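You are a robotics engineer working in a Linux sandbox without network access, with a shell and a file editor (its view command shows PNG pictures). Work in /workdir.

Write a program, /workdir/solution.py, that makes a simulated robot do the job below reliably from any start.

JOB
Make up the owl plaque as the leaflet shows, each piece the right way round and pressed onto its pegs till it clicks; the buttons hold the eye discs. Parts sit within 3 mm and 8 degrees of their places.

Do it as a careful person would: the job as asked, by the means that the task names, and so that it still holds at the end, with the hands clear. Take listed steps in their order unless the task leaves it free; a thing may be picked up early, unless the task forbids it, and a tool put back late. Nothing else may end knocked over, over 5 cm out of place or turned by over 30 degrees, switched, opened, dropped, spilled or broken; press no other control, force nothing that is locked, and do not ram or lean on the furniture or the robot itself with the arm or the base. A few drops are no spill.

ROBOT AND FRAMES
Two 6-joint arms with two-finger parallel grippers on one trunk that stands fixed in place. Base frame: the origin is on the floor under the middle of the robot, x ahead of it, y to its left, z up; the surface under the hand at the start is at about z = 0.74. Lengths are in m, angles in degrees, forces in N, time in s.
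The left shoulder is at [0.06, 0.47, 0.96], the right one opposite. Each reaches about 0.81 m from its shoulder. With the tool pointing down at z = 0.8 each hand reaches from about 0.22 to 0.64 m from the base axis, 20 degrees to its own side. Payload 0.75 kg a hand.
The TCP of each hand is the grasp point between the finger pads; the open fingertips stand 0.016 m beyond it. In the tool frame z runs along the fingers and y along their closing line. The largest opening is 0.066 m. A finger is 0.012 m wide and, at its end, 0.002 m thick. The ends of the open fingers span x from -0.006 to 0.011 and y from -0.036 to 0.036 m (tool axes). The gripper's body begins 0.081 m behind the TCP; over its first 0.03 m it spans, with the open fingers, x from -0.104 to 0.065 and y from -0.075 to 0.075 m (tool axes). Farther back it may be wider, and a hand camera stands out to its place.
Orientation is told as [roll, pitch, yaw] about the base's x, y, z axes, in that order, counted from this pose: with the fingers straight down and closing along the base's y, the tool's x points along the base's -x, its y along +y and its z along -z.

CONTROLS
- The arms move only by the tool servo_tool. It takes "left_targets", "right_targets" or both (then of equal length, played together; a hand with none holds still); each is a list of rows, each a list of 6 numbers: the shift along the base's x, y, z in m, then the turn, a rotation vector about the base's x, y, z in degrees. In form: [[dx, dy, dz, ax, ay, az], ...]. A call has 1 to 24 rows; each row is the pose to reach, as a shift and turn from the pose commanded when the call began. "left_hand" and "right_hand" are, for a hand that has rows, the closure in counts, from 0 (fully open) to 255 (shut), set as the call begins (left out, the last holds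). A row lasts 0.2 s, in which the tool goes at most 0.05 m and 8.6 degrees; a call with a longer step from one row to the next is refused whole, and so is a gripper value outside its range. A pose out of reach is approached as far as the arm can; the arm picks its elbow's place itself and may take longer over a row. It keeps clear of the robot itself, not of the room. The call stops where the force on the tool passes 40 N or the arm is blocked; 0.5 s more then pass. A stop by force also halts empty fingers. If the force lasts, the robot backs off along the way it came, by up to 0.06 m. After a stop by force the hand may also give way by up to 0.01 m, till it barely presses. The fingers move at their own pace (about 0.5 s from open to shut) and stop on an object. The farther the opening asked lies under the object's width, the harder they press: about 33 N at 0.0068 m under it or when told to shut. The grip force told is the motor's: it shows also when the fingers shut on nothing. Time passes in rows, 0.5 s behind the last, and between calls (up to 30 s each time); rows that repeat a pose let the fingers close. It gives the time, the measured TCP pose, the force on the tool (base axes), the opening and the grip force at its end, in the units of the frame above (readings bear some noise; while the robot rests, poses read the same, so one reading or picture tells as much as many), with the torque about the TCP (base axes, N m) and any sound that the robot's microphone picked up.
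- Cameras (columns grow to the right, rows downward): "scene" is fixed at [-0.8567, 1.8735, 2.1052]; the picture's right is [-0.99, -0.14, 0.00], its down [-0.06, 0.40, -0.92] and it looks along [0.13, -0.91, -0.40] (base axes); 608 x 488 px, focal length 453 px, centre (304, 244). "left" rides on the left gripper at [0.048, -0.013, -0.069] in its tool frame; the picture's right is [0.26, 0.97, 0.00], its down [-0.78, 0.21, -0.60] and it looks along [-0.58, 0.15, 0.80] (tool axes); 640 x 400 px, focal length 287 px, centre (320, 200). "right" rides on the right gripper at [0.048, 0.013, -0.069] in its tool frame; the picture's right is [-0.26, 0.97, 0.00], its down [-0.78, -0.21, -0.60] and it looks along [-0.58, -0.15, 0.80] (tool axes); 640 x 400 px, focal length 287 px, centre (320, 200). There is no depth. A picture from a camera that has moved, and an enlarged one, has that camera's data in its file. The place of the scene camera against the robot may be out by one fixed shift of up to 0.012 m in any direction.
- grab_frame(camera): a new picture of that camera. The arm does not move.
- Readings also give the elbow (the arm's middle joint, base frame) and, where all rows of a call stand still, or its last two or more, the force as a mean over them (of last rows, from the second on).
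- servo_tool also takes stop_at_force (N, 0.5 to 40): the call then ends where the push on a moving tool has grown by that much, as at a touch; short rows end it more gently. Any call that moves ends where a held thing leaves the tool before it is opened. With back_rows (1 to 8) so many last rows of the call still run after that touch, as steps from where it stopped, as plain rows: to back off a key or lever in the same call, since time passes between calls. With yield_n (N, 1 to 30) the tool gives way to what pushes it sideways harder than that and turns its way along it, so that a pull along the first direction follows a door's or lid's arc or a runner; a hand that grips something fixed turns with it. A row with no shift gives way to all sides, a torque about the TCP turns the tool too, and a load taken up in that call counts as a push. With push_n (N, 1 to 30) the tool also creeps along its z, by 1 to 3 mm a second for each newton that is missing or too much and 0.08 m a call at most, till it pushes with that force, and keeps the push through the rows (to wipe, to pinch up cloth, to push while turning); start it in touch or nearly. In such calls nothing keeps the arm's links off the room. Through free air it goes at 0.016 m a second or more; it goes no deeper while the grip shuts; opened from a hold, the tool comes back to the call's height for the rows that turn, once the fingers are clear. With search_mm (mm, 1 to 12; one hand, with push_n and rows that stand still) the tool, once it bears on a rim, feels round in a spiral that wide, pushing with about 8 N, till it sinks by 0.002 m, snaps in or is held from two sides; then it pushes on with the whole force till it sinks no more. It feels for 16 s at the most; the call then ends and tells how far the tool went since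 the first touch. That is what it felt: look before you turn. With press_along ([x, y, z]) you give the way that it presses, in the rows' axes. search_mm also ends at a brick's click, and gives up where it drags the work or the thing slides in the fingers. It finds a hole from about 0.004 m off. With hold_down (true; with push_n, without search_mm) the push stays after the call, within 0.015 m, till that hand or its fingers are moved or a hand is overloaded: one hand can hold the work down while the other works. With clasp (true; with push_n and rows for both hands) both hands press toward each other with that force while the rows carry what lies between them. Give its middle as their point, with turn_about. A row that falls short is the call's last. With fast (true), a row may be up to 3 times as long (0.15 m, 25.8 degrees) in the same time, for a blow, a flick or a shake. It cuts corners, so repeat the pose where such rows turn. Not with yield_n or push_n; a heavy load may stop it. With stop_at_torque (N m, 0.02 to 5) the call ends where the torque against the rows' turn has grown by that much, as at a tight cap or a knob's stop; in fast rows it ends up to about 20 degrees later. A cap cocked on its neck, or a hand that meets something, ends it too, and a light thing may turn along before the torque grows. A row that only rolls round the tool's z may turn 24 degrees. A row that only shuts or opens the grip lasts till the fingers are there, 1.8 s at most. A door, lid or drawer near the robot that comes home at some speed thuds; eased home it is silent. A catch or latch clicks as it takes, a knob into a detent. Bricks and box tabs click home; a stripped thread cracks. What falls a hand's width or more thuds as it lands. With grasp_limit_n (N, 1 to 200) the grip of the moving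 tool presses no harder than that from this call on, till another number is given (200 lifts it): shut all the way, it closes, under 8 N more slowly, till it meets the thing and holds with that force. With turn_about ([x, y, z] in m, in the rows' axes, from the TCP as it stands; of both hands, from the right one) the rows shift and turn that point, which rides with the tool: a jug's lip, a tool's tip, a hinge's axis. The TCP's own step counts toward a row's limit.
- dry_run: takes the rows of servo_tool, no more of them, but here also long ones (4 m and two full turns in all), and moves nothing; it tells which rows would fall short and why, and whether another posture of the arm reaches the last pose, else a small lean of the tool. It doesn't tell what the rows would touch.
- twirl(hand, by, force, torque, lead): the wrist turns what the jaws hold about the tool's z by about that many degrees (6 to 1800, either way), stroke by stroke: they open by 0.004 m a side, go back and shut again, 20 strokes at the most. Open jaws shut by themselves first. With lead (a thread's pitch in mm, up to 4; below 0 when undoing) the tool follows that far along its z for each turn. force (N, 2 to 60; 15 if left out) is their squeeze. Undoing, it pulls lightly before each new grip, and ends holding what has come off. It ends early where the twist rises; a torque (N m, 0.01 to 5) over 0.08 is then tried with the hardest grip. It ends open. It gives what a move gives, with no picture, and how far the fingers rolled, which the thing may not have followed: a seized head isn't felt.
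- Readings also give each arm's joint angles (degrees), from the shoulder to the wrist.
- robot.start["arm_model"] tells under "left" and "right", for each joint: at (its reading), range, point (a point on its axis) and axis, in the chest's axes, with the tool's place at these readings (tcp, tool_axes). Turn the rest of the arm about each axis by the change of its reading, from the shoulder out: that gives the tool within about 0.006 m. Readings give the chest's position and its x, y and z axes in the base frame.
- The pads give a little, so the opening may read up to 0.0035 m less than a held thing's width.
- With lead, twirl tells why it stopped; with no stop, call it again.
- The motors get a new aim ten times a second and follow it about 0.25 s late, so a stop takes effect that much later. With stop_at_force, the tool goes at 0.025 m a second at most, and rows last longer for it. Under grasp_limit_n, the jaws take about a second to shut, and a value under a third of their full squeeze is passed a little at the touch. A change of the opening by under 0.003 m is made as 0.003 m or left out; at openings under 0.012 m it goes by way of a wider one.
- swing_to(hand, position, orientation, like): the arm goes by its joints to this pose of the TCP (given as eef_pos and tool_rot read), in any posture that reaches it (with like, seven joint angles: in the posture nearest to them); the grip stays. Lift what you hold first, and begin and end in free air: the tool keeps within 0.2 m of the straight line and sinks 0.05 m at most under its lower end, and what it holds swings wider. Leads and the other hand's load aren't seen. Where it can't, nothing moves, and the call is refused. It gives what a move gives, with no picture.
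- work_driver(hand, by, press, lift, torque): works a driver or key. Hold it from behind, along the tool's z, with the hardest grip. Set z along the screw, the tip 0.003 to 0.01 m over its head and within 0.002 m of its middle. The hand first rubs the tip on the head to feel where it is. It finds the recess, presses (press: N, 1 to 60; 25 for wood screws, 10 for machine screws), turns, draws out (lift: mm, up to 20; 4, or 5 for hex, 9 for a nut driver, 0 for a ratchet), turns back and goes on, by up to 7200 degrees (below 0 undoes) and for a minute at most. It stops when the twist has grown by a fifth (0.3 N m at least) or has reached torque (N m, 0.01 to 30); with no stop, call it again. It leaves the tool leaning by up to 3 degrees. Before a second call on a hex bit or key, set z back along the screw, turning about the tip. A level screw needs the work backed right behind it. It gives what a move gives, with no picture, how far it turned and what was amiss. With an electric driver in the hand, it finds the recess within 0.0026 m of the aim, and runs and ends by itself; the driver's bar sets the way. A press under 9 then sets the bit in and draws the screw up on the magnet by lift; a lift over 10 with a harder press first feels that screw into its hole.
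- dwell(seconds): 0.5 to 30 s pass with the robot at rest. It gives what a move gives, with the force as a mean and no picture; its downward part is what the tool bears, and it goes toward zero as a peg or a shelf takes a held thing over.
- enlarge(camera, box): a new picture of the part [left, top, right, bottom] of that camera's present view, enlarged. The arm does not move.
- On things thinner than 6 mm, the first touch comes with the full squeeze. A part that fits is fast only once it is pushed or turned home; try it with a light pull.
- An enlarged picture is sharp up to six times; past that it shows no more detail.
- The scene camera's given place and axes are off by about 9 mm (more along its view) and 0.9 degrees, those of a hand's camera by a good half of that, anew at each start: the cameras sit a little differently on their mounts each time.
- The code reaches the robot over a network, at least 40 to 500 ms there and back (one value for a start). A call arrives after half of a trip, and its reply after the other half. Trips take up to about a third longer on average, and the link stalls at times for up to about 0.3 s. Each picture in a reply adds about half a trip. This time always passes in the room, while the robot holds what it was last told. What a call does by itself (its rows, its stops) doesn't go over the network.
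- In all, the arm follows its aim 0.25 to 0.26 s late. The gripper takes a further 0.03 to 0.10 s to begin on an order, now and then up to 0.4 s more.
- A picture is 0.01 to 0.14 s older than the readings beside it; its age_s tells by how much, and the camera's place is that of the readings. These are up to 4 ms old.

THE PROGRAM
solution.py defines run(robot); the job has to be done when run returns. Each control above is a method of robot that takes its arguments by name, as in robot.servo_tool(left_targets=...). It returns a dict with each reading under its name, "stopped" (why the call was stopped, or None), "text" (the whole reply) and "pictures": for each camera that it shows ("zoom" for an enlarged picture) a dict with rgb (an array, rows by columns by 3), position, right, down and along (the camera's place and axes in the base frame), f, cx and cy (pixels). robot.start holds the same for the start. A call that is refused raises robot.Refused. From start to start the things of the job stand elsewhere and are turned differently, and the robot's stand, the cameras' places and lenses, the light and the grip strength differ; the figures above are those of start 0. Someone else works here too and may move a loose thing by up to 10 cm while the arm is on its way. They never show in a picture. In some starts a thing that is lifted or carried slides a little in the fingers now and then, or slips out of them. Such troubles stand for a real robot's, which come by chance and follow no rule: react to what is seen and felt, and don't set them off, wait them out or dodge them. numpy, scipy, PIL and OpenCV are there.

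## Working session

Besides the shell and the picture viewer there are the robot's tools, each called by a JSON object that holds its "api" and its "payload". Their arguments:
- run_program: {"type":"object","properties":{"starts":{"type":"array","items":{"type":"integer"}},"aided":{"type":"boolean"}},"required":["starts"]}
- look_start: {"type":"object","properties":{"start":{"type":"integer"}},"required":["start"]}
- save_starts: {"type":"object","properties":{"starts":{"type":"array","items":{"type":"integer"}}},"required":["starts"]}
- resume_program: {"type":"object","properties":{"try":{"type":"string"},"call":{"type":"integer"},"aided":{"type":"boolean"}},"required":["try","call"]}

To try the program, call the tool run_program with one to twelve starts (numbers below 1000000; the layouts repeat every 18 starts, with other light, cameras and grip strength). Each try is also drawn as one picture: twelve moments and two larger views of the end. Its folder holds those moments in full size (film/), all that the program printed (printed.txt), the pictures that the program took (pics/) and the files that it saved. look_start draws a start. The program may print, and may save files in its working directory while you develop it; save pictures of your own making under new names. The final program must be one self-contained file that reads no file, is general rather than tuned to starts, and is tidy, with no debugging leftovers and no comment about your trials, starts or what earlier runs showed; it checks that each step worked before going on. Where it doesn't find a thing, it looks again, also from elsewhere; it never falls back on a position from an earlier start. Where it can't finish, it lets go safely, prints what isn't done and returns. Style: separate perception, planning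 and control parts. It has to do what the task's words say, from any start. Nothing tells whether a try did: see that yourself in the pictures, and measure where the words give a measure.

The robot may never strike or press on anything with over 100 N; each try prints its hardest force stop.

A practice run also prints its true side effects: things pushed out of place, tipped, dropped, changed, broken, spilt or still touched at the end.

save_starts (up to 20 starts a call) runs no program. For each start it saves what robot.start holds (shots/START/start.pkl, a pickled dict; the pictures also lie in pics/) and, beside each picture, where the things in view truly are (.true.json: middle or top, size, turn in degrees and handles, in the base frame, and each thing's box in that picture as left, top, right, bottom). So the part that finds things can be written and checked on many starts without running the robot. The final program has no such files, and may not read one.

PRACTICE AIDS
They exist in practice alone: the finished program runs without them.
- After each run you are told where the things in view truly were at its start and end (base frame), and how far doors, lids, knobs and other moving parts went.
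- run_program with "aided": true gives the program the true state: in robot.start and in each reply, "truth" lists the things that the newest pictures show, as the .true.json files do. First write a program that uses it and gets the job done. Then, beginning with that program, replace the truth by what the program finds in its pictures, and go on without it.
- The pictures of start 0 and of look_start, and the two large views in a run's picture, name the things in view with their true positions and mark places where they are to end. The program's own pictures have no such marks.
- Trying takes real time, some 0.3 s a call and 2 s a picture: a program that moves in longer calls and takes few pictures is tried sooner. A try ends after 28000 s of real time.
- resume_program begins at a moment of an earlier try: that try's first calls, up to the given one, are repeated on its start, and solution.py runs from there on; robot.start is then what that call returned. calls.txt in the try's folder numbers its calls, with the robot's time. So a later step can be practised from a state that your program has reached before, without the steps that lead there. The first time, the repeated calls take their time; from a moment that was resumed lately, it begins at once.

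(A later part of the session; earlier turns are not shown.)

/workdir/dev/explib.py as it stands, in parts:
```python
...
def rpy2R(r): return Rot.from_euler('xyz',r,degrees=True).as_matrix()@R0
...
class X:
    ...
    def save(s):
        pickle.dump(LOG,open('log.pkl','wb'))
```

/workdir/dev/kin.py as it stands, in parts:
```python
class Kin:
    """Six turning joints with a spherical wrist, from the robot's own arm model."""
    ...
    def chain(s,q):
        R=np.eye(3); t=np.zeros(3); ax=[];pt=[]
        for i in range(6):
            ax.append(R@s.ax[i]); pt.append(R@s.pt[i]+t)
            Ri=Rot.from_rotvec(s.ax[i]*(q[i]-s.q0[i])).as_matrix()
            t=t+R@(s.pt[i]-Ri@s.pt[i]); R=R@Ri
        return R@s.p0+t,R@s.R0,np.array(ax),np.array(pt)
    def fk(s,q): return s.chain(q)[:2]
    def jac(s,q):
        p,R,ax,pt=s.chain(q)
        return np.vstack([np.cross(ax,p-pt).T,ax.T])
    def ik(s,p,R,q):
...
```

View /tmp/v/a.png

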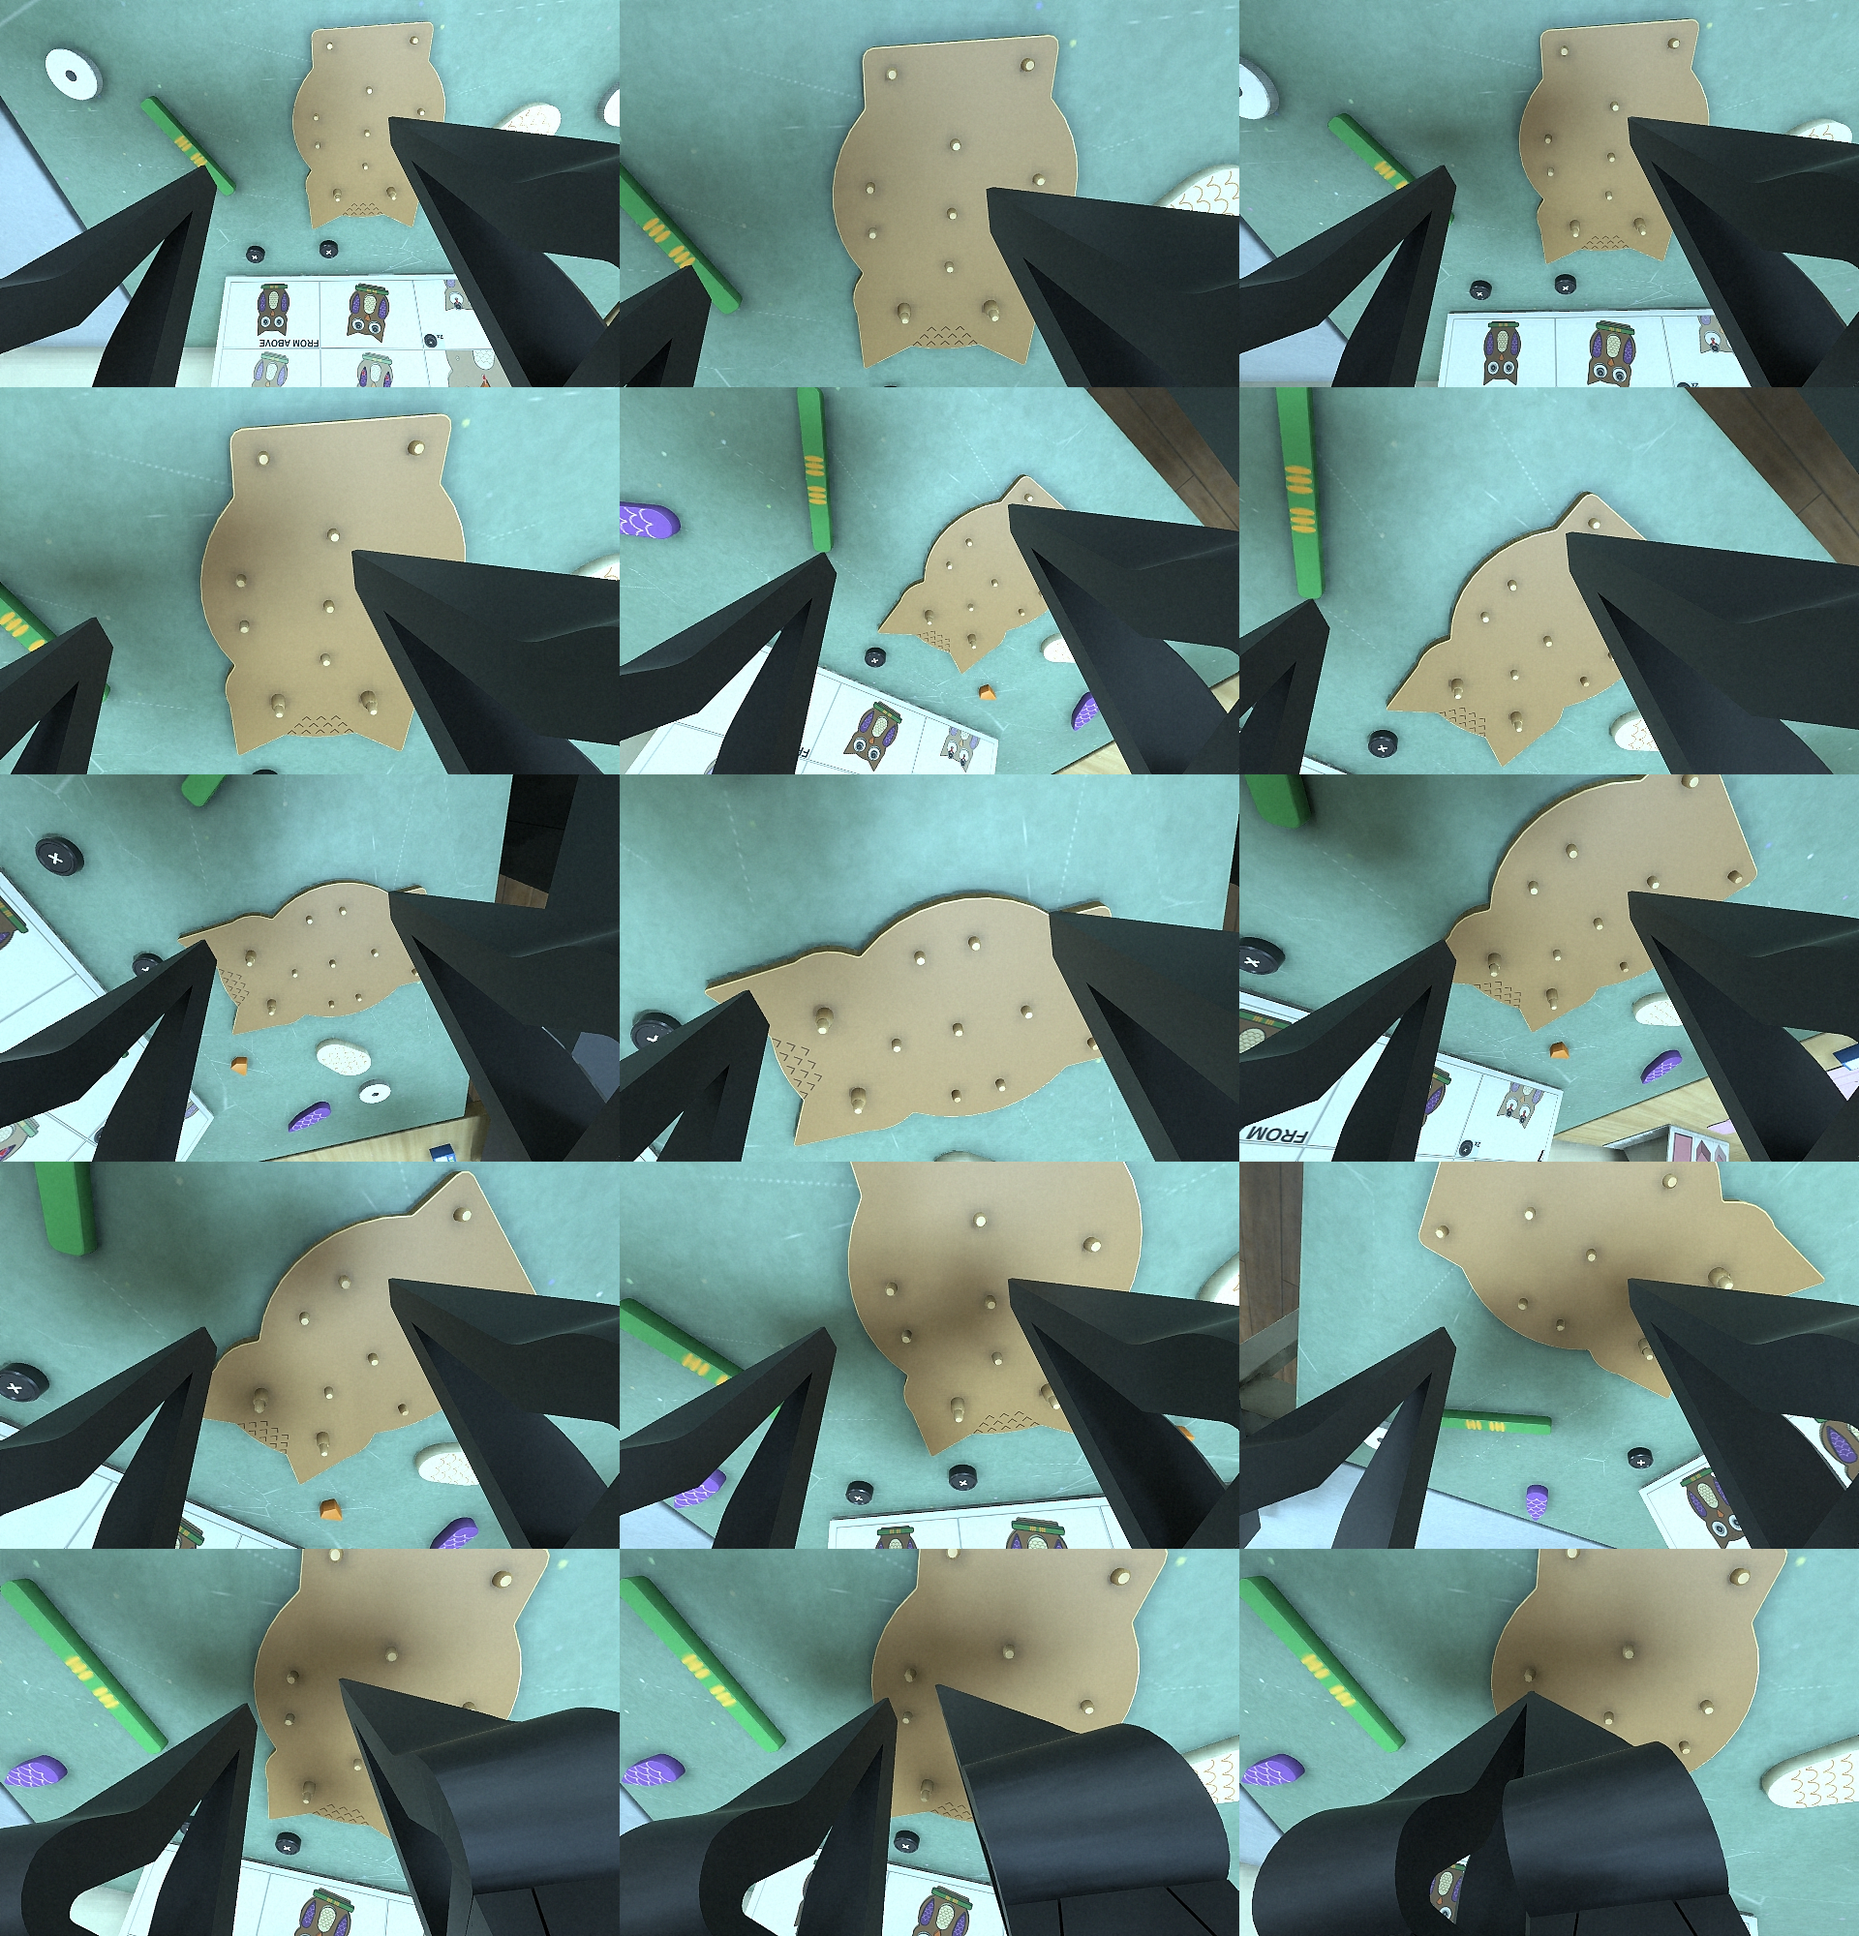

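```bash
cd /workdir && python3 -c "import matplotlib; print(matplotlib.__version__)"; python3 - <<'E'
exec(open('dev/explib.py').read()); exec(open('dev/kin.py').read())
np.set_printoptions(precision=2,suppress=True,linewidth=170)
st=pickle.load(open('shots/3/start.pkl','rb'))
L=pickle.load(open('runs/005_start3/log.pkl','rb'))
qp={}
for i,(n,tag,k,o,c) in enumerate(L):
    if n!='servo_tool': continue
    h='left' if 'left_targets' in k else 'right'
    K=Kin(st,h); q=np.radians(np.array(o[h+'_joint angles'])[K.USED])
    Rm=rpy2R(o[h+'_tool_rot'])
    qm,_=K.ik(np.array(o[h+'_eef_pos']),Rm,q)
    W=np.r_[o[h+'_contact_force'],o[h+'_torque']]
    tau=K.jac(qm).T@W
    if i<22 or 30<i<52:
        qc,e=K.ik(*c[h],q)
        print(i,h[0],'move',np.degrees(qm-qp.get(h,qm)).round(0),'q-qc',np.degrees(qm-qc),'tau',tau)
    elif tag.startswith('s') and i<135:
        if tag=='s0': q00=qm
        print(i,tag,(c[h][0]-[.34,0,.83])*1000,((np.array(o[h+'_eef_pos'])-[.3205,-.0037,.8338])*1000).round(1),'dq',np.degrees(qm-q00),'tau',tau)
    qp[h]=qm
E
```

```text
0 l move [0. 0. 0. 0. 0. 0.] q-qc [-0.29  0.24 -0.9   0.27  0.98 -0.45] tau [-0.12 -0.19 -1.98 -0.17 -0.95 -0.01]
1 r move [0. 0. 0. 0. 0. 0.] q-qc [-0.28 -0.71  1.45  0.34 -0.35  0.18] tau [ 0.01  0.58  2.71 -0.05  2.21 -0.02]
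4 r move [  0.   3.   8.  -0. -12.  -0.] q-qc [-0.15 -1.21  1.18  0.14 -0.62  0.1 ] tau [ 0.31 -1.28 -1.14  0.17 -0.18  0.04]
7 r move [ -7. -12.  14.   1.  -1. -48.] q-qc [-0.41  0.74  0.04  1.14  0.14 -0.58] tau [-0.69  0.16 -2.75 -0.34 -2.27  0.01]
10 r move [ -4.  11. -15.  -0.   5. -44.] q-qc [-0.27  0.04 -0.11  1.01  1.4  -0.41] tau [ 0.07  0.83  2.02 -0.08  1.23  0.01]
13 r move [  3.  -1.  15.   3. -29.  31.] q-qc [-0.7   0.91  0.39  1.83  0.81 -1.94] tau [-0.05  0.27 -2.87 -0.02 -1.91 -0.06]
15 r move [  1.  10. -16.  -3.  19.   3.] q-qc [-0.49 -0.69  1.23  0.92  0.04 -0.76] tau [-0.19  1.08  3.28 -0.06  2.03 -0.  ]
17 r move [ 4.  4. -8. -0.  3. 64.] q-qc [-0.26 -1.53  2.91  0.4  -1.63 -0.5 ] tau [0.42 0.87 3.13 0.2  2.19 0.01]
19 r move [  2.   3. -11.  -1.   9.  47.] q-qc [ 0.24 -1.12  2.53 -0.89 -1.17  0.52] tau [ 0.19  1.64  3.55  0.07  2.52 -0.02]
21 r move [ -3.  -4.  11.   6. -19.  49.] q-qc [ 0.59  1.53 -0.48 -1.51  1.42  0.96] tau [-0.06 -0.06 -3.23  0.06 -2.56 -0.01]
33 l move [ -0.   3.   8.   0. -11.   0.] q-qc [-0.09 -0.78  1.17  0.03 -0.75 -0.  ] tau [ 0.11 -1.71 -1.26 -0.02 -0.12 -0.04]
36 l move [ -7. -12.  13.   1.  -0. -47.] q-qc [-0.24  1.19 -0.44  0.83  0.29 -0.4 ] tau [ 0.05 -0.05 -2.74 -0.04 -2.17 -0.01]
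39 l move [ -4.  10. -14.   0.   4. -44.] q-qc [-0.31  0.08 -0.03  1.08  1.19 -0.28] tau [ 0.57  0.97  2.71  0.25  1.64 -0.01]
42 l move [  4.  -0.  15.   2. -28.  31.] q-qc [-0.7   1.34 -0.13  1.5   0.65 -1.82] tau [-0.45 -0.01 -2.9  -0.03 -1.86  0.  ]
44 l move [  1.  10. -15.  -2.  19.   2.] q-qc [-0.66 -0.62  1.23  1.27 -0.19 -1.06] tau [-0.34  0.9   2.79 -0.08  1.74 -0.  ]
46 l move [ 5.  5. -9. -1.  4. 65.] q-qc [-0.21 -0.79  1.72 -0.07 -0.62 -0.28] tau [-0.07  0.92  3.17  0.    2.24 -0.01]
48 l move [  1.   3. -11.  -1.   9.  47.] q-qc [ 0.16 -0.41  1.08 -0.77 -0.05  0.31] tau [-0.05  1.13  2.85 -0.15  2.2  -0.04]
50 l move [ -3.  -5.  13.   6. -19.  50.] q-qc [ 0.58  1.92 -0.89 -1.41  1.81  1.2 ] tau [-0.13  0.08 -3.03  0.09 -2.47  0.02]
60 s0 [0. 0. 0.] [0. 0. 0.] dq [0. 0. 0. 0. 0. 0.] tau [-0.05 -1.95 -1.38 -0.08 -0.15 -0.01]
62 step2 [0. 0. 2.] [ 0.  -0.1 -0.3] dq [-0.    0.    0.06 -0.   -0.06  0.  ] tau [-0.31 -1.13 -0.81 -0.15 -0.21 -0.02]
63 step2 [0. 0. 4.] [-0.3 -0.5 -0.4] dq [ 0.01  0.01  0.06 -0.    0.07  0.  ] tau [ 0.78 -0.17  0.3   0.3   0.2   0.03]
65 step2 [0. 0. 6.] [-0.5 -1.2 -0.2] dq [-0.01 -0.04  0.13  0.    0.2   0.08] tau [ 0.17 -0.22 -0.34  0.1  -0.32  0.02]
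66 step2 [0. 0. 8.] [-1.  -2.3 -0.4] dq [ 0.02 -0.02  0.15 -0.06  0.52  0.09] tau [-0.36  0.83  1.12 -0.01  0.49  0.02]
68 step2 [ 0.  0. 10.] [-1.2 -3.1  0.8] dq [-0.02 -0.01 -0.11  0.02  1.11 -0.04] tau [-0.07  1.38  2.26  0.16  1.22  0.04]
69 step2 [ 0.  0. 12.] [-1.6 -3.5  1.3] dq [-0.   -0.04 -0.13  0.03  1.32  0.05] tau [-0.47  1.86  2.19  0.04  0.94  0.02]
71 step2 [ 0.  0. 14.] [-1.8 -3.8  1.8] dq [ 0.   -0.04 -0.22  0.03  1.55  0.02] tau [0.24 1.27 1.2  0.2  0.34 0.03]
72 step2 [ 0.  0. 16.] [-2.1 -4.5  1.9] dq [ 0.03 -0.05 -0.2  -0.04  1.76  0.05] tau [-0.04  1.7   1.77  0.13  0.62  0.01]
74 step2 [ 0.  0. 14.] [-2.  -4.4  2.2] dq [ 0.02 -0.04 -0.28 -0.03  1.83  0.03] tau [0.17 1.13 1.45 0.2  0.76 0.01]
75 step2 [ 0.  0. 12.] [-1.8 -4.1  2.4] dq [-0.01 -0.03 -0.35  0.04  1.81 -0.02] tau [-0.43  0.91  1.64 -0.03  1.17  0.02]
77 step2 [ 0.  0. 10.] [-1.  -2.6  2.4] dq [ 0.01 -0.06 -0.32 -0.04  1.31 -0.02] tau [-0.27 -0.54 -0.99 -0.13 -0.52  0.02]
78 step2 [0. 0. 8.] [-0.8 -1.8  1.9] dq [ 0.02 -0.07 -0.22 -0.05  0.94  0.04] tau [ 0.49 -1.31 -2.15  0.04 -1.19 -0.04]
80 step2 [0. 0. 6.] [-0.7 -1.5  0.6] dq [ 0.03 -0.02 -0.05 -0.06  0.57 -0.01] tau [-0.15 -1.23 -2.02 -0.15 -1.07 -0.01]
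81 step2 [0. 0. 4.] [-0.6 -1.2  0.4] dq [ 0.01  0.01 -0.07  0.01  0.49 -0.05] tau [ 0.12 -1.29 -1.64 -0.09 -0.68 -0.04]
83 step2 [0. 0. 2.] [-0.5 -1.   0.2] dq [ 0.03  0.02 -0.05 -0.07  0.39  0.01] tau [ 0.23 -1.05 -1.27  0.01 -0.5   0.04]
84 step2 [0. 0. 0.] [-0.5 -0.5  0.1] dq [ 0.03 -0.05  0.08  0.    0.12  0.02] tau [-0.05 -1.36 -0.86 -0.08  0.02 -0.05]
86 step2 [ 0.  0. -2.] [-0.2 -0.4 -1.1] dq [ 0.   -0.02  0.26 -0.01 -0.24  0.04] tau [ 0.73 -1.21 -1.06  0.21 -0.25 -0.01]
87 step2 [ 0.  0. -4.] [-0.5 -0.8 -4.3] dq [ 0.01  0.34  0.23 -0.02 -0.28  0.07] tau [-0.19 -0.48  0.67 -0.03  0.93  0.03]
89 step2 [ 0.  0. -6.] [-0.1  0.  -4.8] dq [ 0.01  0.36  0.29 -0.02 -0.63  0.11] tau [-0.28 -1.45 -0.82 -0.11  0.08  0.01]
90 step2 [ 0.  0. -8.] [-0.1  0.2 -6.7] dq [ 0.02  0.54  0.31 -0.03 -0.84  0.15] tau [-0.08 -1.26 -1.06 -0.1  -0.21  0.01]
92 step2 [ 0.  0. -6.] [-0.7 -0.7 -7.8] dq [ 0.04  0.5   0.62 -0.04 -0.96  0.19] tau [ 0.43 -1.56 -1.83  0.07 -0.75 -0.01]
93 step2 [ 0.  0. -4.] [-0.8 -0.9 -7.9] dq [ 0.04  0.46  0.72 -0.04 -1.02  0.2 ] tau [-0.58  0.24  1.17 -0.08  0.79  0.01]
95 step2 [ 0.  0. -2.] [-0.8 -1.1 -8.1] dq [ 0.03  0.55  0.6  -0.04 -0.85  0.17] tau [-0.43  0.32  0.53 -0.03  0.19  0.03]
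96 step2 [0. 0. 0.] [-1.2 -1.8 -8.1] dq [ 0.04  0.59  0.53 -0.04 -0.54  0.15] tau [-0.07  0.18  0.05  0.08 -0.18  0.02]
98 step0 [2. 0. 0.] [-1.5 -2.8 -7.8] dq [ 0.02  0.45  0.75 -0.04 -0.48  0.13] tau [-0.11  1.12  2.21  0.17  1.29 -0.  ]
100 step0 [4. 0. 0.] [-0.1 -1.8 -5.7] dq [-0.04  0.57  0.09 -0.1  -0.03  0.02] tau [-0.08  1.08  3.1   0.22  2.13  0.03]
101 step0 [6. 0. 0.] [ 2.  -2.1 -4.6] dq [-0.28  0.47  0.05 -0.04 -0.13 -0.24] tau [-0.24  0.95  2.88  0.17  1.98  0.04]
103 step0 [8. 0. 0.] [ 4.5 -1.7 -3.6] dq [-0.5   0.72 -0.63 -0.04  0.25 -0.61] tau [-0.04  1.33  3.36  0.26  2.25  0.02]
104 step0 [10.  0.  0.] [ 6.6 -1.6 -3.9] dq [-0.69  0.99 -1.08 -0.05  0.41 -0.82] tau [-0.23  0.26  2.02  0.1   1.63  0.03]
106 step0 [12.  0.  0.] [ 9.  -2.5 -4.1] dq [-0.96  1.08 -1.22 -0.05  0.43 -0.99] tau [-0.26  1.6   3.55  0.2   2.31  0.03]
107 step0 [14.  0.  0.] [10.6 -1.7 -3.8] dq [-1.04  1.33 -1.75 -0.13  0.61 -1.18] tau [-0.16  1.8   3.67  0.2   2.36  0.04]
109 step0 [16.  0.  0.] [13.3 -1.4 -3.3] dq [-1.3   1.72 -2.62 -0.05  1.12 -1.44] tau [-0.23  1.27  3.2   0.12  2.22  0.01]
110 step0 [14.  0.  0.] [13.3 -1.4 -3.4] dq [-1.3   1.73 -2.61 -0.05  1.11 -1.44] tau [ 0.26 -0.72 -0.17  0.08  0.26  0.01]
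112 step0 [12.  0.  0.] [13.2 -1.3 -4.1] dq [-1.29  1.79 -2.59 -0.05  1.03 -1.42] tau [ 0.41 -1.54 -1.96  0.02 -0.91 -0.04]
113 step0 [10.  0.  0.] [10.3 -2.9 -7.6] dq [-1.09  1.76 -1.8  -0.07  0.74 -1.15] tau [ 0.03 -0.97 -2.29 -0.15 -1.48 -0.02]
115 step0 [8. 0. 0.] [  7.6  -3.9 -10.5] dq [-0.88  1.72 -1.13 -0.08  0.42 -0.88] tau [ 0.16 -0.72 -2.73 -0.1  -2.01  0.01]
116 step0 [6. 0. 0.] [  5.4  -4.1 -12.1] dq [-0.68  1.69 -0.74 -0.08  0.23 -0.65] tau [ 0.52 -1.32 -3.33 -0.01 -2.24  0.02]
118 step0 [4. 0. 0.] [  4.6  -3.3 -12.1] dq [-0.57  1.77 -0.9  -0.07  0.32 -0.55] tau [ 0.29 -0.42 -2.58 -0.01 -1.96  0.05]
119 step0 [2. 0. 0.] [  2.1  -4.1 -14.5] dq [-0.37  1.77 -0.4  -0.07  0.14 -0.32] tau [ 0.46 -0.79 -3.34 -0.04 -2.51 -0.04]
121 step0 [0. 0. 0.] [ -0.2  -4.1 -15.8] dq [-0.15  1.76 -0.1  -0.06  0.02 -0.08] tau [-0.01 -0.69 -3.65 -0.21 -2.8  -0.02]
122 step0 [-2.  0.  0.] [ -2.2  -3.7 -16.2] dq [ 0.08  1.73  0.05 -0.12  0.01  0.18] tau [ 0.06 -0.05 -3.26 -0.16 -2.78  0.  ]
124 step0 [-4.  0.  0.] [ -3.9  -4.5 -16.1] dq [ 0.18  1.44  0.58 -0.05 -0.15  0.28] tau [ 0.54 -0.82 -4.01 -0.01 -3.05  0.  ]
125 step0 [-6.  0.  0.] [ -6.   -4.3 -15.9] dq [ 0.41  1.2   1.   -0.11 -0.37  0.57] tau [ 0.2  -0.26 -3.53 -0.14 -2.86  0.02]
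127 step0 [-8.  0.  0.] [ -8.   -4.2 -15.9] dq [ 0.58  0.97  1.44 -0.03 -0.62  0.74] tau [ 0.64 -0.15 -3.36  0.05 -2.78  0.01]
128 step0 [-6.  0.  0.] [ -8.1  -4.3 -15.8] dq [ 0.59  0.93  1.49 -0.03 -0.63  0.75] tau [-0.05  1.75  0.29  0.03 -0.61 -0.01]
130 step0 [-4.  0.  0.] [ -7.7  -3.8 -15.2] dq [ 0.6   0.96  1.33 -0.1  -0.57  0.68] tau [-0.03  1.7   1.33  0.15  0.22  0.03]
131 step0 [-2.  0.  0.] [ -6.4  -3.6 -13.1] dq [ 0.48  0.84  1.12 -0.1  -0.4   0.53] tau [-0.36  1.95  1.85  0.02  0.58  0.02]
133 step0 [0. 0. 0.] [-3.3 -2.2 -9.9] dq [ 0.25  0.84  0.44 -0.09 -0.18  0.35] tau [-0.13  1.84  2.69  0.22  1.38  0.05]
134 step1 [0. 2. 0.] [-2.1 -0.2 -6.6] dq [ 0.22  0.77 -0.11 -0.08  0.01  0.28] tau [-0.06  1.61  3.13  0.23  1.88  0.01]Traceback (most recent call last):
  File "<string>", line 1, in <module>
    import matplotlib; print(matplotlib.__version__)
    ^^^^^^^^^^^^^^^^^
ModuleNotFoundError: No module named 'matplotlib'
```

```bash
cd /workdir && cat > dev/common.py <<'E'
exec(open('/workdir/dev/explib.py').read()); exec(open('/workdir/dev/kin.py').read())
import cv2, json, glob
from PIL import Image
from scipy import ndimage as ndi
from scipy.optimize import least_squares
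np.set_printoptions(precision=3,suppress=True,linewidth=170)
def camR(p): return Rot.from_matrix(np.array([p['right'],p['down'],p['along']]).T).as_matrix()
def proj(pic,P):
    d=(np.array(P)-pic['position'])@camR(pic)
    return np.stack([pic['cx']+pic['f']*d[...,0]/d[...,2],pic['cy']+pic['f']*d[...,1]/d[...,2]],-1)
def backp(pic,uv,z):
    uv=np.array(uv,float); d=np.stack([(uv[...,0]-pic['cx'])/pic['f'],(uv[...,1]-pic['cy'])/pic['f'],np.ones(uv.shape[:-1])],-1)@camR(pic).T
    return pic['position']+d*((z-pic['position'][2])/d[...,2])[...,None]
def sheet(ims,cols,path,scale=1):
    h=max(i.shape[0] for i in ims); w=max(i.shape[1] for i in ims); rows=-(-len(ims)//cols)
    S=np.zeros((rows*h,cols*w,3),np.uint8)
    for j,a in enumerate(ims): S[(j//cols)*h:(j//cols)*h+a.shape[0],(j%cols)*w:(j%cols)*w+a.shape[1]]=a
    if scale!=1: S=cv2.resize(S,None,fx=scale,fy=scale,interpolation=cv2.INTER_AREA if scale<1 else cv2.INTER_CUBIC)
    Image.fromarray(S).save(path)
E
python3 - <<'E'
exec(open('dev/common.py').read())
L=pickle.load(open('runs/005_start3/log.pkl','rb'))
for i in (2,3,9,12,31,32):
    pic=list(L[i][3]['pictures'].values())[0]
    a=pic['rgb'].astype(np.float32)
    m=ndi.binary_fill_holes((a[...,0]-a[...,2])>15); m=ndi.binary_erosion(m,iterations=4)
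    g=a.sum(2); d=cv2.GaussianBlur(g,(0,0),1.5)-cv2.GaussianBlur(g,(0,0),5)
    pk=(d==ndi.maximum_filter(d,11))&(d>30)&m
    uv=np.argwhere(pk)[:,::-1]+.5
    P=backp(pic,uv,0.754)
    print(i,pic['f'],pic['cx'],pic['cy']); print(((P[:,:2]-[.38,.012])*1000).round(1).tolist())
E
```

```text
2 286.9 320.0 200.0
[[-87.1, 53.2], [-89.5, -19.2], [-49.1, 15.7], [-23.0, 67.9], [-27.6, -35.7], [-5.5, 15.1], [2.8, -37.1], [33.5, 14.1], [78.3, 48.4], [75.2, -18.3]]
3 460.9 248.5 321.3
[[-87.1, 52.3], [-89.7, -19.6], [-49.2, 15.8], [-23.2, 67.2], [-27.8, -35.9], [-5.9, 15.4], [3.0, -36.5], [33.4, 14.5], [65.2, -17.1], [79.2, 48.5], [75.0, -18.1]]
9 395.7 225.5 259.3
[[-91.2, -40.3], [-83.8, -40.1], [-78.8, -40.0], [-73.8, -40.0], [-84.5, -22.5], [-51.2, -53.2], [-44.0, -56.8], [-37.5, -59.4], [-29.8, -61.2], [-21.4, -62.7], [-13.4, -63.1], [-22.5, -37.2], [8.3, -36.8], [41.7, -49.2], [-1.4, 15.2], [50.0, -53.3], [80.6, -52.5], [38.4, 16.5], [90.2, -52.1], [11.5, 68.7], [80.6, -9.6], [110.3, -51.3], [74.3, 53.3], [82.9, 58.4]]
12 468.4 311.0 271.0
[[-32.3, -59.6], [-22.2, -61.9], [-36.3, -58.0], [-15.1, -62.4], [-10.4, -62.7], [-5.9, -62.5], [-0.4, -62.0], [8.0, -60.2], [14.5, -58.4], [22.1, -55.2], [-21.7, -36.9], [50.9, -53.3], [45.9, -51.3], [34.3, -48.1], [60.0, -54.7], [42.4, -49.2], [67.3, -53.9], [7.8, -36.6], [77.8, -52.2], [83.4, -52.0], [90.8, -51.7], [98.2, -51.4], [104.0, -51.2], [108.0, -51.1], [115.6, -50.8], [-43.2, 13.1], [67.5, -14.3], [73.7, -9.1], [-2.0, 14.7], [36.2, 15.6], [-19.9, 65.3], [69.4, 49.7], [9.9, 67.2], [75.6, 58.0]]
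31 286.9 320.0 200.0
[[-98.5, 41.2], [-91.6, -31.3], [-56.3, 8.7], [-28.4, -40.2], [-37.1, 61.9], [-46.1, 167.8], [-40.4, 158.5], [-35.0, 153.7], [-35.9, 176.2], [-13.7, 11.8], [-25.4, 173.7], [-21.7, 142.7], [1.2, -37.3], [-7.5, 65.5], [-14.6, 161.7], [-12.7, 152.1], [-2.4, 150.7], [23.2, 16.6], [68.0, -12.0], [62.6, 51.9], [106.7, 139.9], [88.2, 419.5], [123.0, 422.2], [172.9, 428.3], [242.8, -93.4], [242.9, 52.1], [271.1, -99.2], [274.7, 49.0], [305.2, -113.8], [303.6, -94.5], [304.3, 35.3], [311.5, 55.8], [468.7, -126.8], [456.3, 70.1], [517.8, -138.3], [504.9, 70.8]]
32 460.9 340.9 321.3
[[-98.3, 41.1], [-90.8, -31.2], [-55.7, 8.4], [-37.5, 61.9], [-28.1, -40.6], [0.9, -183.9], [-13.9, 12.7], [5.2, -181.2], [1.1, -37.4], [-7.6, 64.4], [23.9, 16.2], [21.9, 75.2], [53.4, 50.8], [59.4, -9.9], [67.5, -12.6], [62.0, 52.0], [104.9, 140.9]]
```

```bash
cd /workdir && cat > dev/ba1.py <<'E'
exec(open('dev/common.py').read())
L=pickle.load(open('runs/005_start3/log.pkl','rb'))
def pegs(p):
    py,px,b1,b2,w1,w2,wy,k,ex,ey,he=p
    return np.array([[px,py,0],[px,-py,0],[b1,0,0],[b2,0,0],[w1,wy,0],[w2,wy,0],[w1,-wy,0],[w2,-wy,0],[k,0,0],[ex,ey,he],[ex,-ey,he]])/1000
p0=np.array([36,-92,-51,-8,-27,3,52,32,64,33,12.])
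def project(P,R,t,f,cx,cy,k1=0):
    d=(P-t)@R; x=d[...,:2]/d[...,2:]
    x=x*(1+k1*(x**2).sum(-1,keepdims=True))
    return x*f+[cx,cy]
views=[]; last=None
for i,(n,tag,k,o,c) in enumerate(L):
    if n=='servo_tool': last=o; continue
    if not o['pictures']: continue
    pic=list(o['pictures'].values())[0]; h=k['camera']
    a=pic['rgb'].astype(np.float32)
    m=ndi.binary_erosion(ndi.binary_fill_holes((a[...,0]-a[...,2])>15),iterations=7)
    g=a.sum(2); s=0.002*pic['f']/(pic['position'][2]-.754)/1.2
    d=cv2.GaussianBlur(g,(0,0),s*.6)-cv2.GaussianBlur(g,(0,0),s*2)
    pk=(d==ndi.maximum_filter(d,int(s*4)|1))&(d>25)&m
    uv=np.argwhere(pk)[:,::-1]+.5
    if len(uv)<5: continue
    W=backp(pic,uv,0.754)[:,:2]-[.38,.012]
    M=pegs(p0)[:9,:2]; best=(0,)
    for yaw in np.radians(np.arange(-10,10.1,1)):
        Mr=M@np.array([[np.cos(yaw),np.sin(yaw)],[-np.sin(yaw),np.cos(yaw)]])
        for sc in (.94,1,1.06):
          for t in (W[:,None]-sc*Mr[None]).reshape(-1,2):
            if np.linalg.norm(t)>.03: continue
            D=np.linalg.norm(W[:,None]-(sc*Mr+t)[None],axis=2); v=np.exp(-(D.min(0)/.004)**2).sum()
            if v>best[0]: best=(v,D)
    D=best[1]; idx=[(j,D[:,j].argmin()) for j in range(9) if D[:,j].min()<.006]
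    if len(idx)<4: continue
    R=camR(pic); t=pic['position']-[.38,.012,.754]
    def solve(idx,uvs):
        f=lambda x:np.r_[(project(pegs(p0)[idx],Rot.from_rotvec(x[:3]).as_matrix()@R,t+x[3:],pic['f'],pic['cx'],pic['cy'])-uvs).ravel(),x[:3]*10,x[3:]*50]
        return least_squares(f,np.zeros(6),loss='soft_l1').x
    x=solve([j for j,_ in idx],uv[[j for _,j in idx]])
    pr=project(pegs(p0),Rot.from_rotvec(x[:3]).as_matrix()@R,t+x[3:],pic['f'],pic['cx'],pic['cy'])
    ids=[];obs=[]
    for j in range(11):
        dd=np.linalg.norm(uv-pr[j],axis=1)
        if dd.min()>s*3.5: continue
        u,v=(uv[dd.argmin()]-.5).astype(int); r=int(s*2.2+2)
        if u<r or v<r or u+r>=640 or v+r>=400: continue
        w=g[v-r:v+r+1,u-r:u+r+1]; w=cv2.resize(w,None,fx=4,fy=4,interpolation=cv2.INTER_LINEAR)
        top=w[4*r-2:4*r+6,4*r-2:4*r+6].mean(); lb,_=ndi.label(w>top-.35*(top-np.percentile(w,40))); 
        if lb[4*r+2,4*r+2]==0: continue
        cy,cx=ndi.center_of_mass(lb==lb[4*r+2,4*r+2])
        ids.append(j); obs.append([u-r+(cx+.5)/4,v-r+(cy+.5)/4])
    if len(ids)>=5: views.append(dict(i=i,h=h,pic=pic,ids=ids,obs=np.array(obs),x=x,R=R,t=t,rd=last,tag=tag))
print(len(views))
def res(z,verbose=False):
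    p=z[:11].copy(); p[1]=-92; p[6]=z[6]; r=[]
    for k,v in enumerate(views):
        x=z[15+6*k:21+6*k]; c=0 if v['h']=='right' else 1; pic=v['pic']
        e=project(pegs(p)[v['ids']],Rot.from_rotvec(x[:3]).as_matrix()@v['R'],v['t']+x[3:],pic['f']*(1+z[11+c]),pic['cx'],pic['cy'],z[13+c])-v['obs']
        r.append(e.ravel())
        if verbose: print(v['i'],v['h'][0],v['tag'],len(v['ids']),'f',pic['f'],'rms %.2f'%np.sqrt((e**2).mean()),'drot',np.degrees(x[:3]).round(2),'dpos',(x[3:]*1000).round(1))
    return np.concatenate(r+[[(z[6]-52)*10,(z[1]+92)]])
z0=np.r_[p0,0,0,0,0,np.concatenate([v['x'] for v in views])]
from scipy.sparse import lil_matrix
n=len(res(z0)); S=lil_matrix((n,len(z0))); S[:,:15]=1; a=0
for k,v in enumerate(views): S[a:a+2*len(v['ids']),15+6*k:21+6*k]=1; a+=2*len(v['ids'])
r=least_squares(res,z0,loss='soft_l1',f_scale=.3,x_scale='jac',jac_sparsity=S,tr_options=dict(regularize=False),max_nfev=200)
res(r.x,True); print(r.x[:15])
pickle.dump((views,r.x),open('/tmp/ba1.pkl','wb'))
E
time python3 dev/ba1.py
```

```text
62
2 r view 9 f 286.9 rms 0.05 drot [-1.93  3.06  1.59] dpos [11.6 -9.7  9.7]
3 r view 10 f 460.9 rms 0.05 drot [-1.91  3.05  1.59] dpos [11.5 -9.8  9.5]
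5 r view 9 f 286.9 rms 0.07 drot [-1.87  2.98  1.24] dpos [ 12.1 -10.1   8.3]
6 r view 9 f 399.8 rms 0.09 drot [-1.89  3.04  1.24] dpos [ 12.3 -10.1   8.3]
8 r view 7 f 286.9 rms 0.08 drot [-1.26  3.68  1.25] dpos [ 10.6 -12.5   9.7]
9 r view 7 f 395.7 rms 0.05 drot [-1.3   3.68  1.15] dpos [ 10.3 -12.5  10.1]
11 r view 9 f 286.9 rms 0.04 drot [-1.19  4.22  1.34] dpos [ 12.6 -14.3   9.2]
12 r view 9 f 468.4 rms 0.06 drot [-1.11  4.23  1.34] dpos [ 12.6 -14.6   8.9]
14 r view 9 f 286.9 rms 0.06 drot [-1.46  3.43  1.13] dpos [ 11.2 -13.    6.1]
16 r view 8 f 286.9 rms 0.15 drot [-1.53  3.48  0.98] dpos [ 11.1 -11.7   8.5]
18 r view 7 f 286.9 rms 0.07 drot [-1.85  3.04  1.17] dpos [13.4 -8.3  6.9]
20 r view 6 f 286.9 rms 0.13 drot [-2.34  3.19  1.34] dpos [17.  -7.8  4.4]
22 r view 8 f 286.9 rms 0.13 drot [-2.34  3.05  1.52] dpos [19.8 -9.3  0.8]
24 r view 9 f 286.9 rms 0.05 drot [-2.69  3.13  1.11] dpos [ 21.8 -11.   -0.9]
26 r view 7 f 286.9 rms 0.09 drot [-1.75  3.56  1.49] dpos [16.7 -9.8  6.8]
28 r view 9 f 286.9 rms 0.10 drot [-2.58  2.82  0.5 ] dpos [12.1 -9.5  6.4]
31 l view 11 f 286.9 rms 0.08 drot [-0.69 -1.13 -5.32] dpos [-1.6  1.8  0.6]
32 l view 11 f 460.9 rms 0.10 drot [-0.71 -1.21 -5.35] dpos [-2.   2.   0.4]
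34 l view 11 f 286.9 rms 0.14 drot [-0.74 -1.22 -5.4 ] dpos [-1.8  2.6 -0.5]
35 l view 11 f 394.3 rms 0.11 drot [-0.92 -1.09 -5.41] dpos [-1.2  3.2 -0.3]
37 l view 10 f 286.9 rms 0.10 drot [-1.07 -1.07 -5.26] dpos [ 2.3  7.2 -0.3]
38 l view 10 f 389.0 rms 0.11 drot [-1.04 -0.98 -5.3 ] dpos [ 2.9  7.  -0.1]
40 l view 10 f 286.9 rms 0.19 drot [-0.97 -0.94 -5.24] dpos [8.2 5.9 0.3]
41 l view 10 f 433.0 rms 0.12 drot [-0.91 -0.76 -5.31] dpos [9.  5.8 0.7]
43 l view 9 f 286.9 rms 0.09 drot [-0.44 -1.95 -5.22] dpos [ 5.6  6.5 -1.7]
45 l view 9 f 286.9 rms 0.12 drot [-0.93 -0.84 -5.3 ] dpos [ 5.4  6.2 -1. ]
47 l view 8 f 286.9 rms 0.09 drot [-0.85 -1.21 -5.46] dpos [-1.4  2.  -1.3]
49 l view 10 f 286.9 rms 0.14 drot [-0.47 -0.97 -5.4 ] dpos [-1.6 -4.4  0. ]
51 l view 8 f 286.9 rms 0.31 drot [-0.28 -1.79 -5.15] dpos [ 4.  -8.   2.5]
53 l view 9 f 286.9 rms 0.25 drot [ 0.41 -1.92 -5.02] dpos [ 6.2 -8.1  2.6]
55 l view 8 f 286.9 rms 0.08 drot [-0.9  -0.23 -5.45] dpos [-2.5 -3.2  0.5]
57 l view 8 f 286.9 rms 0.07 drot [-0.44 -0.15 -5.54] dpos [-1.1  3.2 -1.2]
61 r step 8 f 286.9 rms 0.10 drot [-2.53  2.91  0.61] dpos [11.9 -9.   6.7]
64 r step 8 f 286.9 rms 0.20 drot [-2.33  3.03  0.7 ] dpos [12.5 -9.6  6.9]
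67 r step 8 f 286.9 rms 0.20 drot [-2.56  2.89  0.6 ] dpos [12.  -8.9  6.7]
70 r step 8 f 286.9 rms 0.13 drot [-2.39  3.02  0.66] dpos [12.  -9.5  6.9]
73 r step 9 f 286.9 rms 0.19 drot [-2.29  3.14  0.73] dpos [12.2 -9.4  7. ]
76 r step 8 f 286.9 rms 0.10 drot [-2.24  3.06  0.66] dpos [12.  -9.6  6.9]
79 r step 8 f 286.9 rms 0.09 drot [-2.34  3.02  0.66] dpos [12.2 -9.4  6.7]
82 r step 8 f 286.9 rms 0.10 drot [-2.34  3.01  0.66] dpos [12.2 -9.6  6.9]
85 r step 8 f 286.9 rms 0.16 drot [-2.44  3.01  0.65] dpos [12.2 -9.2  6.8]
88 r step 8 f 286.9 rms 0.16 drot [-2.53  2.9   0.58] dpos [11.9 -8.6  6.7]
91 r step 8 f 286.9 rms 0.13 drot [-2.35  3.    0.61] dpos [12.2 -9.6  6.7]
94 r step 8 f 286.9 rms 0.29 drot [-2.56  2.9   0.53] dpos [12.1 -8.8  6.4]
97 r step 8 f 286.9 rms 0.16 drot [-2.64  2.92  0.52] dpos [11.8 -8.3  6.4]
99 r step 8 f 286.9 rms 0.24 drot [-2.49  2.99  0.53] dpos [12.1 -8.7  6.8]
102 r step 8 f 286.9 rms 0.07 drot [-2.38  3.06  0.62] dpos [12.2 -9.2  6.8]
105 r step 8 f 286.9 rms 0.07 drot [-2.22  3.14  0.71] dpos [12.5 -9.6  6.9]
108 r step 7 f 286.9 rms 0.09 drot [-2.25  3.13  0.65] dpos [12.5 -9.5  7.1]
111 r step 7 f 286.9 rms 0.12 drot [-2.17  3.02  0.72] dpos [12.2 -9.6  6.8]
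114 r step 7 f 286.9 rms 0.06 drot [-2.19  3.15  0.67] dpos [12.3 -9.7  6.9]
117 r step 8 f 286.9 rms 0.05 drot [-2.18  3.11  0.65] dpos [12.3 -9.6  6.7]
120 r step 7 f 286.9 rms 0.08 drot [-2.12  3.1   0.68] dpos [ 12.2 -10.    6.9]
123 r step 8 f 286.9 rms 0.12 drot [-2.19  3.14  0.68] dpos [12.6 -9.9  6.9]
126 r step 8 f 286.9 rms 0.10 drot [-2.17  3.13  0.64] dpos [ 12.4 -10.    6.7]
129 r step 8 f 286.9 rms 0.04 drot [-2.25  3.13  0.65] dpos [12.3 -9.9  6.9]
132 r step 8 f 286.9 rms 0.10 drot [-2.19  3.1   0.65] dpos [12.3 -9.8  6.7]
162 r grip 8 f 286.9 rms 0.06 drot [-2.23  3.07  0.67] dpos [12.3 -9.8  6.7]
164 r grip 8 f 286.9 rms 0.12 drot [-2.32  2.98  0.61] dpos [12.1 -9.3  6.7]
166 r grip 6 f 286.9 rms 0.21 drot [-2.2   3.04  0.67] dpos [12.2 -9.8  6.7]
168 r grip 6 f 286.9 rms 0.13 drot [-2.43  3.14  0.67] dpos [12.4 -9.3  6.9]
170 r grip 6 f 286.9 rms 0.09 drot [-2.39  3.13  0.64] dpos [12.5 -9.4  6.9]
[ 36.711 -92.    -52.212  -9.33  -28.791   1.801  52.     29.364  64.067  31.63   10.427  -0.001  -0.003  -0.002   0.001]
real	0m5.254s
user	0m5.155s
sys	0m0.271s
```

```bash
cd /workdir && cat > dev/cal1.py <<'E'
exec(open('dev/common.py').read())
views,z=pickle.load(open('/tmp/ba1.pkl','rb'))
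st=pickle.load(open('shots/3/start.pkl','rb'))
sc=51/52
for h in ('right','left'):
    K=Kin(st,h); D=[]
    for k,v in enumerate(views):
        if v['h']!=h or (v['tag']!='view' and k%6): continue
        x=z[15+6*k:21+6*k]; Rc=Rot.from_rotvec(x[:3]).as_matrix()@v['R']; tc=(v['t']+x[3:])*sc
        o=v['rd']; p=np.array(o[h+'_eef_pos']); R=rpy2R(o[h+'_tool_rot'])
        q,_=K.ik(p,R,np.radians(np.array(o[h+'_joint angles'])[K.USED]))
        Rm=R.T@camR(v['pic']); tm=R.T@(v['pic']['position']-p)
        D.append((q,Rm,tm,Rc,tc))
    print(h,'mount',np.mean([d[2] for d in D],0)*1000,np.std([d[2] for d in D],0)*1000, Rot.from_matrix([d[1] for d in D]).mean().as_matrix().round(5).tolist())
    def grav(q):
        p,R,ax,pt=K.chain(q)
        ms=[(1,0.8,pt[1]*.3+pt[2]*.7),(2,0.75,pt[2]*.45+pt[4]*.55),(4,.9,pt[4]*.55+p*.45)]
        return np.array([sum(ax[j]@np.cross(c-pt[j],[0,0,-9.81*m]) for l,m,c in ms if l>=j) for j in range(6)])
    G=[grav(d[0]) for d in D]
    for usec in (0,1):
      def res(x,vb=False):
        r=[]
        for d,g in zip(D,G):
            q,Rm,tm,Rc,tc=d
            p,R=K.fk(q+x[:6]+usec*np.r_[0,x[12:16],0]*g)
            Rt=R@Rot.from_rotvec(x[6:9]).as_matrix()@Rm; t=p+R@(tm+x[9:12])
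            Rb=Rot.from_rotvec([0,0,x[19]]).as_matrix()
            e=np.r_[(t-(Rb@tc+[.38,.012,.754]+x[16:19]))*1000,np.degrees(Rot.from_matrix(Rt@(Rb@Rc).T).as_rotvec())*4]
            r.append(e)
            if vb: print(e[:3].round(1),(e[3:]/4).round(2))
        return np.r_[np.concatenate(r),x[:6]/.05*.5,x[6:9]/.01*.5,x[9:12]/.005*.5,x[12:16]/.02*.5,x[16:19]/[.002,.002,.005],x[19]/.005]
      r=least_squares(res,np.zeros(20),x_scale=.01)
      x=r.x; print(h,usec,'cost',r.cost,'off',np.degrees(x[:6]),'mount',np.degrees(x[6:9]),x[9:12]*1000,'compl deg/Nm',np.degrees(x[12:16]),'board',x[16:19]*1000,np.degrees(x[19]))
    res(x,True); print(np.array(G).mean(0))
E
python3 dev/cal1.py; grep -ho '"foot_top_z": [^]]*]' shots/*/pics/000_scene.true.json | sort | uniq -c
```

```text
right mount [ 47.395  13.035 -69.301] [0.462 0.358 0.192] [[-0.25535, -0.77638, -0.57622], [0.96685, -0.20508, -0.15214], [-5e-05, -0.59597, 0.80301]]
right 0 cost 25.314217650286125 off [-2.042  0.407 -1.153  1.89   4.375 -2.742] mount [-0.216 -0.385 -0.177] [ 0.919  3.45  -0.858] compl deg/Nm [ 0. -0.  0. -0.] board [-6.061 -1.773  1.589] -0.8378860535250052
right 1 cost 23.05695664342412 off [-2.093  1.306 -1.506  1.911  4.438 -2.854] mount [-0.194 -0.37  -0.184] [ 1.065  3.452 -0.7  ] compl deg/Nm [-0.07  -0.001 -0.927  0.718] board [-5.242 -1.106  0.644] -0.7729010519687911
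[0.2 0.  0.4] [0.05 0.12 0.01]
[0.2 0.2 0.5] [0.03 0.13 0.01]
[0.1 1.2 0. ] [-0.09  0.11  0.  ]
[-0.1  1.2 -0. ] [-0.07  0.04  0.01]
[-0.3  0.8  0.4] [-0.04 -0.01 -0.03]
[-0.   0.8 -0. ] [-0.01 -0.02  0.06]
[-0.5 -1.1 -0.6] [ 0.2  -0.16 -0.  ]
[-0.5 -0.8 -0.3] [ 0.12 -0.17  0.01]
[ 0.1  0.1 -0.6] [-0.22 -0.26 -0.05]
[ 0.8 -1.  -0.7] [0.26 0.14 0.07]
[ 0.2 -0.7 -0.2] [ 0.07  0.07 -0.  ]
[-0.8 -0.8  0.4] [ 0.14 -0.1   0.02]
[-0.1 -0.4  0.1] [-0.05 -0.07 -0.04]
[-0.3 -0.4  0.2] [-0.24 -0.23 -0.11]
[-1.8  0.8 -0.2] [-0.25 -0.11 -0.04]
[0.2 0.7 0.5] [0.02 0.13 0.05]
[ 0.3 -0.4  0.2] [-0.02  0.03 -0.08]
[ 0.4 -0.1  0.1] [-0.01  0.08  0.01]
[ 0.2 -0.6 -0.1] [-0.03  0.03  0.  ]
[0.2 0.4 0.1] [-0.17 -0.01 -0.05]
[ 0.2 -0.4 -0.1] [ 0.07 -0.03 -0.06]
[0.    8.766 3.673 0.025 0.    0.   ]
left mount [ 48.004 -12.707 -69.402] [0.202 0.199 0.08 ] [[0.25668, -0.7759, -0.57628], [0.9665, 0.20597, 0.15317], [-0.00015, -0.59629, 0.80277]]
left 0 cost 8.048083105975987 off [-0.263  0.115  0.065 -0.303 -1.206 -5.161] mount [ 0.023 -0.315  0.207] [ 4.003 -1.592  1.95 ] compl deg/Nm [0. 0. 0. 0.] board [-1.641  0.957 -0.012] 0.15887009366596969
left 1 cost 7.493358453489371 off [-0.281  0.689 -0.602 -0.297 -1.245 -5.198] mount [ 0.015 -0.318  0.206] [ 4.085 -1.609  2.047] compl deg/Nm [-0.047  0.146 -0.519  0.185] board [-1.288  0.587 -0.969] 0.14329569165215433
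[0.2 0.5 0.3] [-0.09  0.06  0.01]
[0.6 0.4 0.5] [-0.07  0.14  0.04]
[ 0.3 -0.1  0.2] [-0.06  0.12  0.05]
[-0.3 -0.7  0.1] [ 0.12 -0.02  0.06]
[ 0.5 -0.3  0.3] [ 0.09  0.1  -0.08]
[ 0.  -0.1  0.2] [ 0.06  0.01 -0.05]
[ 0.6  0.7 -0.3] [-0.05  0.11 -0.08]
[-0.3  0.7 -0.7] [-0.11 -0.07 -0.  ]
[-0.5 -0.5 -0.5] [ 0.08 -0.15  0.03]
[-0.6  0.2 -0.6] [-0.14 -0.19 -0.06]
[ 0.  -0.4  0.1] [0.08 0.09 0.08]
[0.1 0.3 0.1] [-0.03 -0.    0.05]
[-0.6 -0.1 -0.3] [ 0.11 -0.11  0.03]
[-0.6 -0.2  0.4] [ 0.06 -0.09 -0.09]
[ 0.5 -0.1 -0.2] [0.07 0.03 0.12]
[-0.2 -0.1  0.2] [-0.05 -0.06 -0.  ]
[ 0.     8.637  3.691 -0.     0.017  0.   ]
     83 "foot_top_z": [0.74, 0.751]
      6 "foot_top_z": [0.74, 0.758]
     67 "foot_top_z": [0.74, 0.75]
     18 "foot_top_z": [0.74, 0.766]
     15 "foot_top_z": [0.74, 1.005]
```

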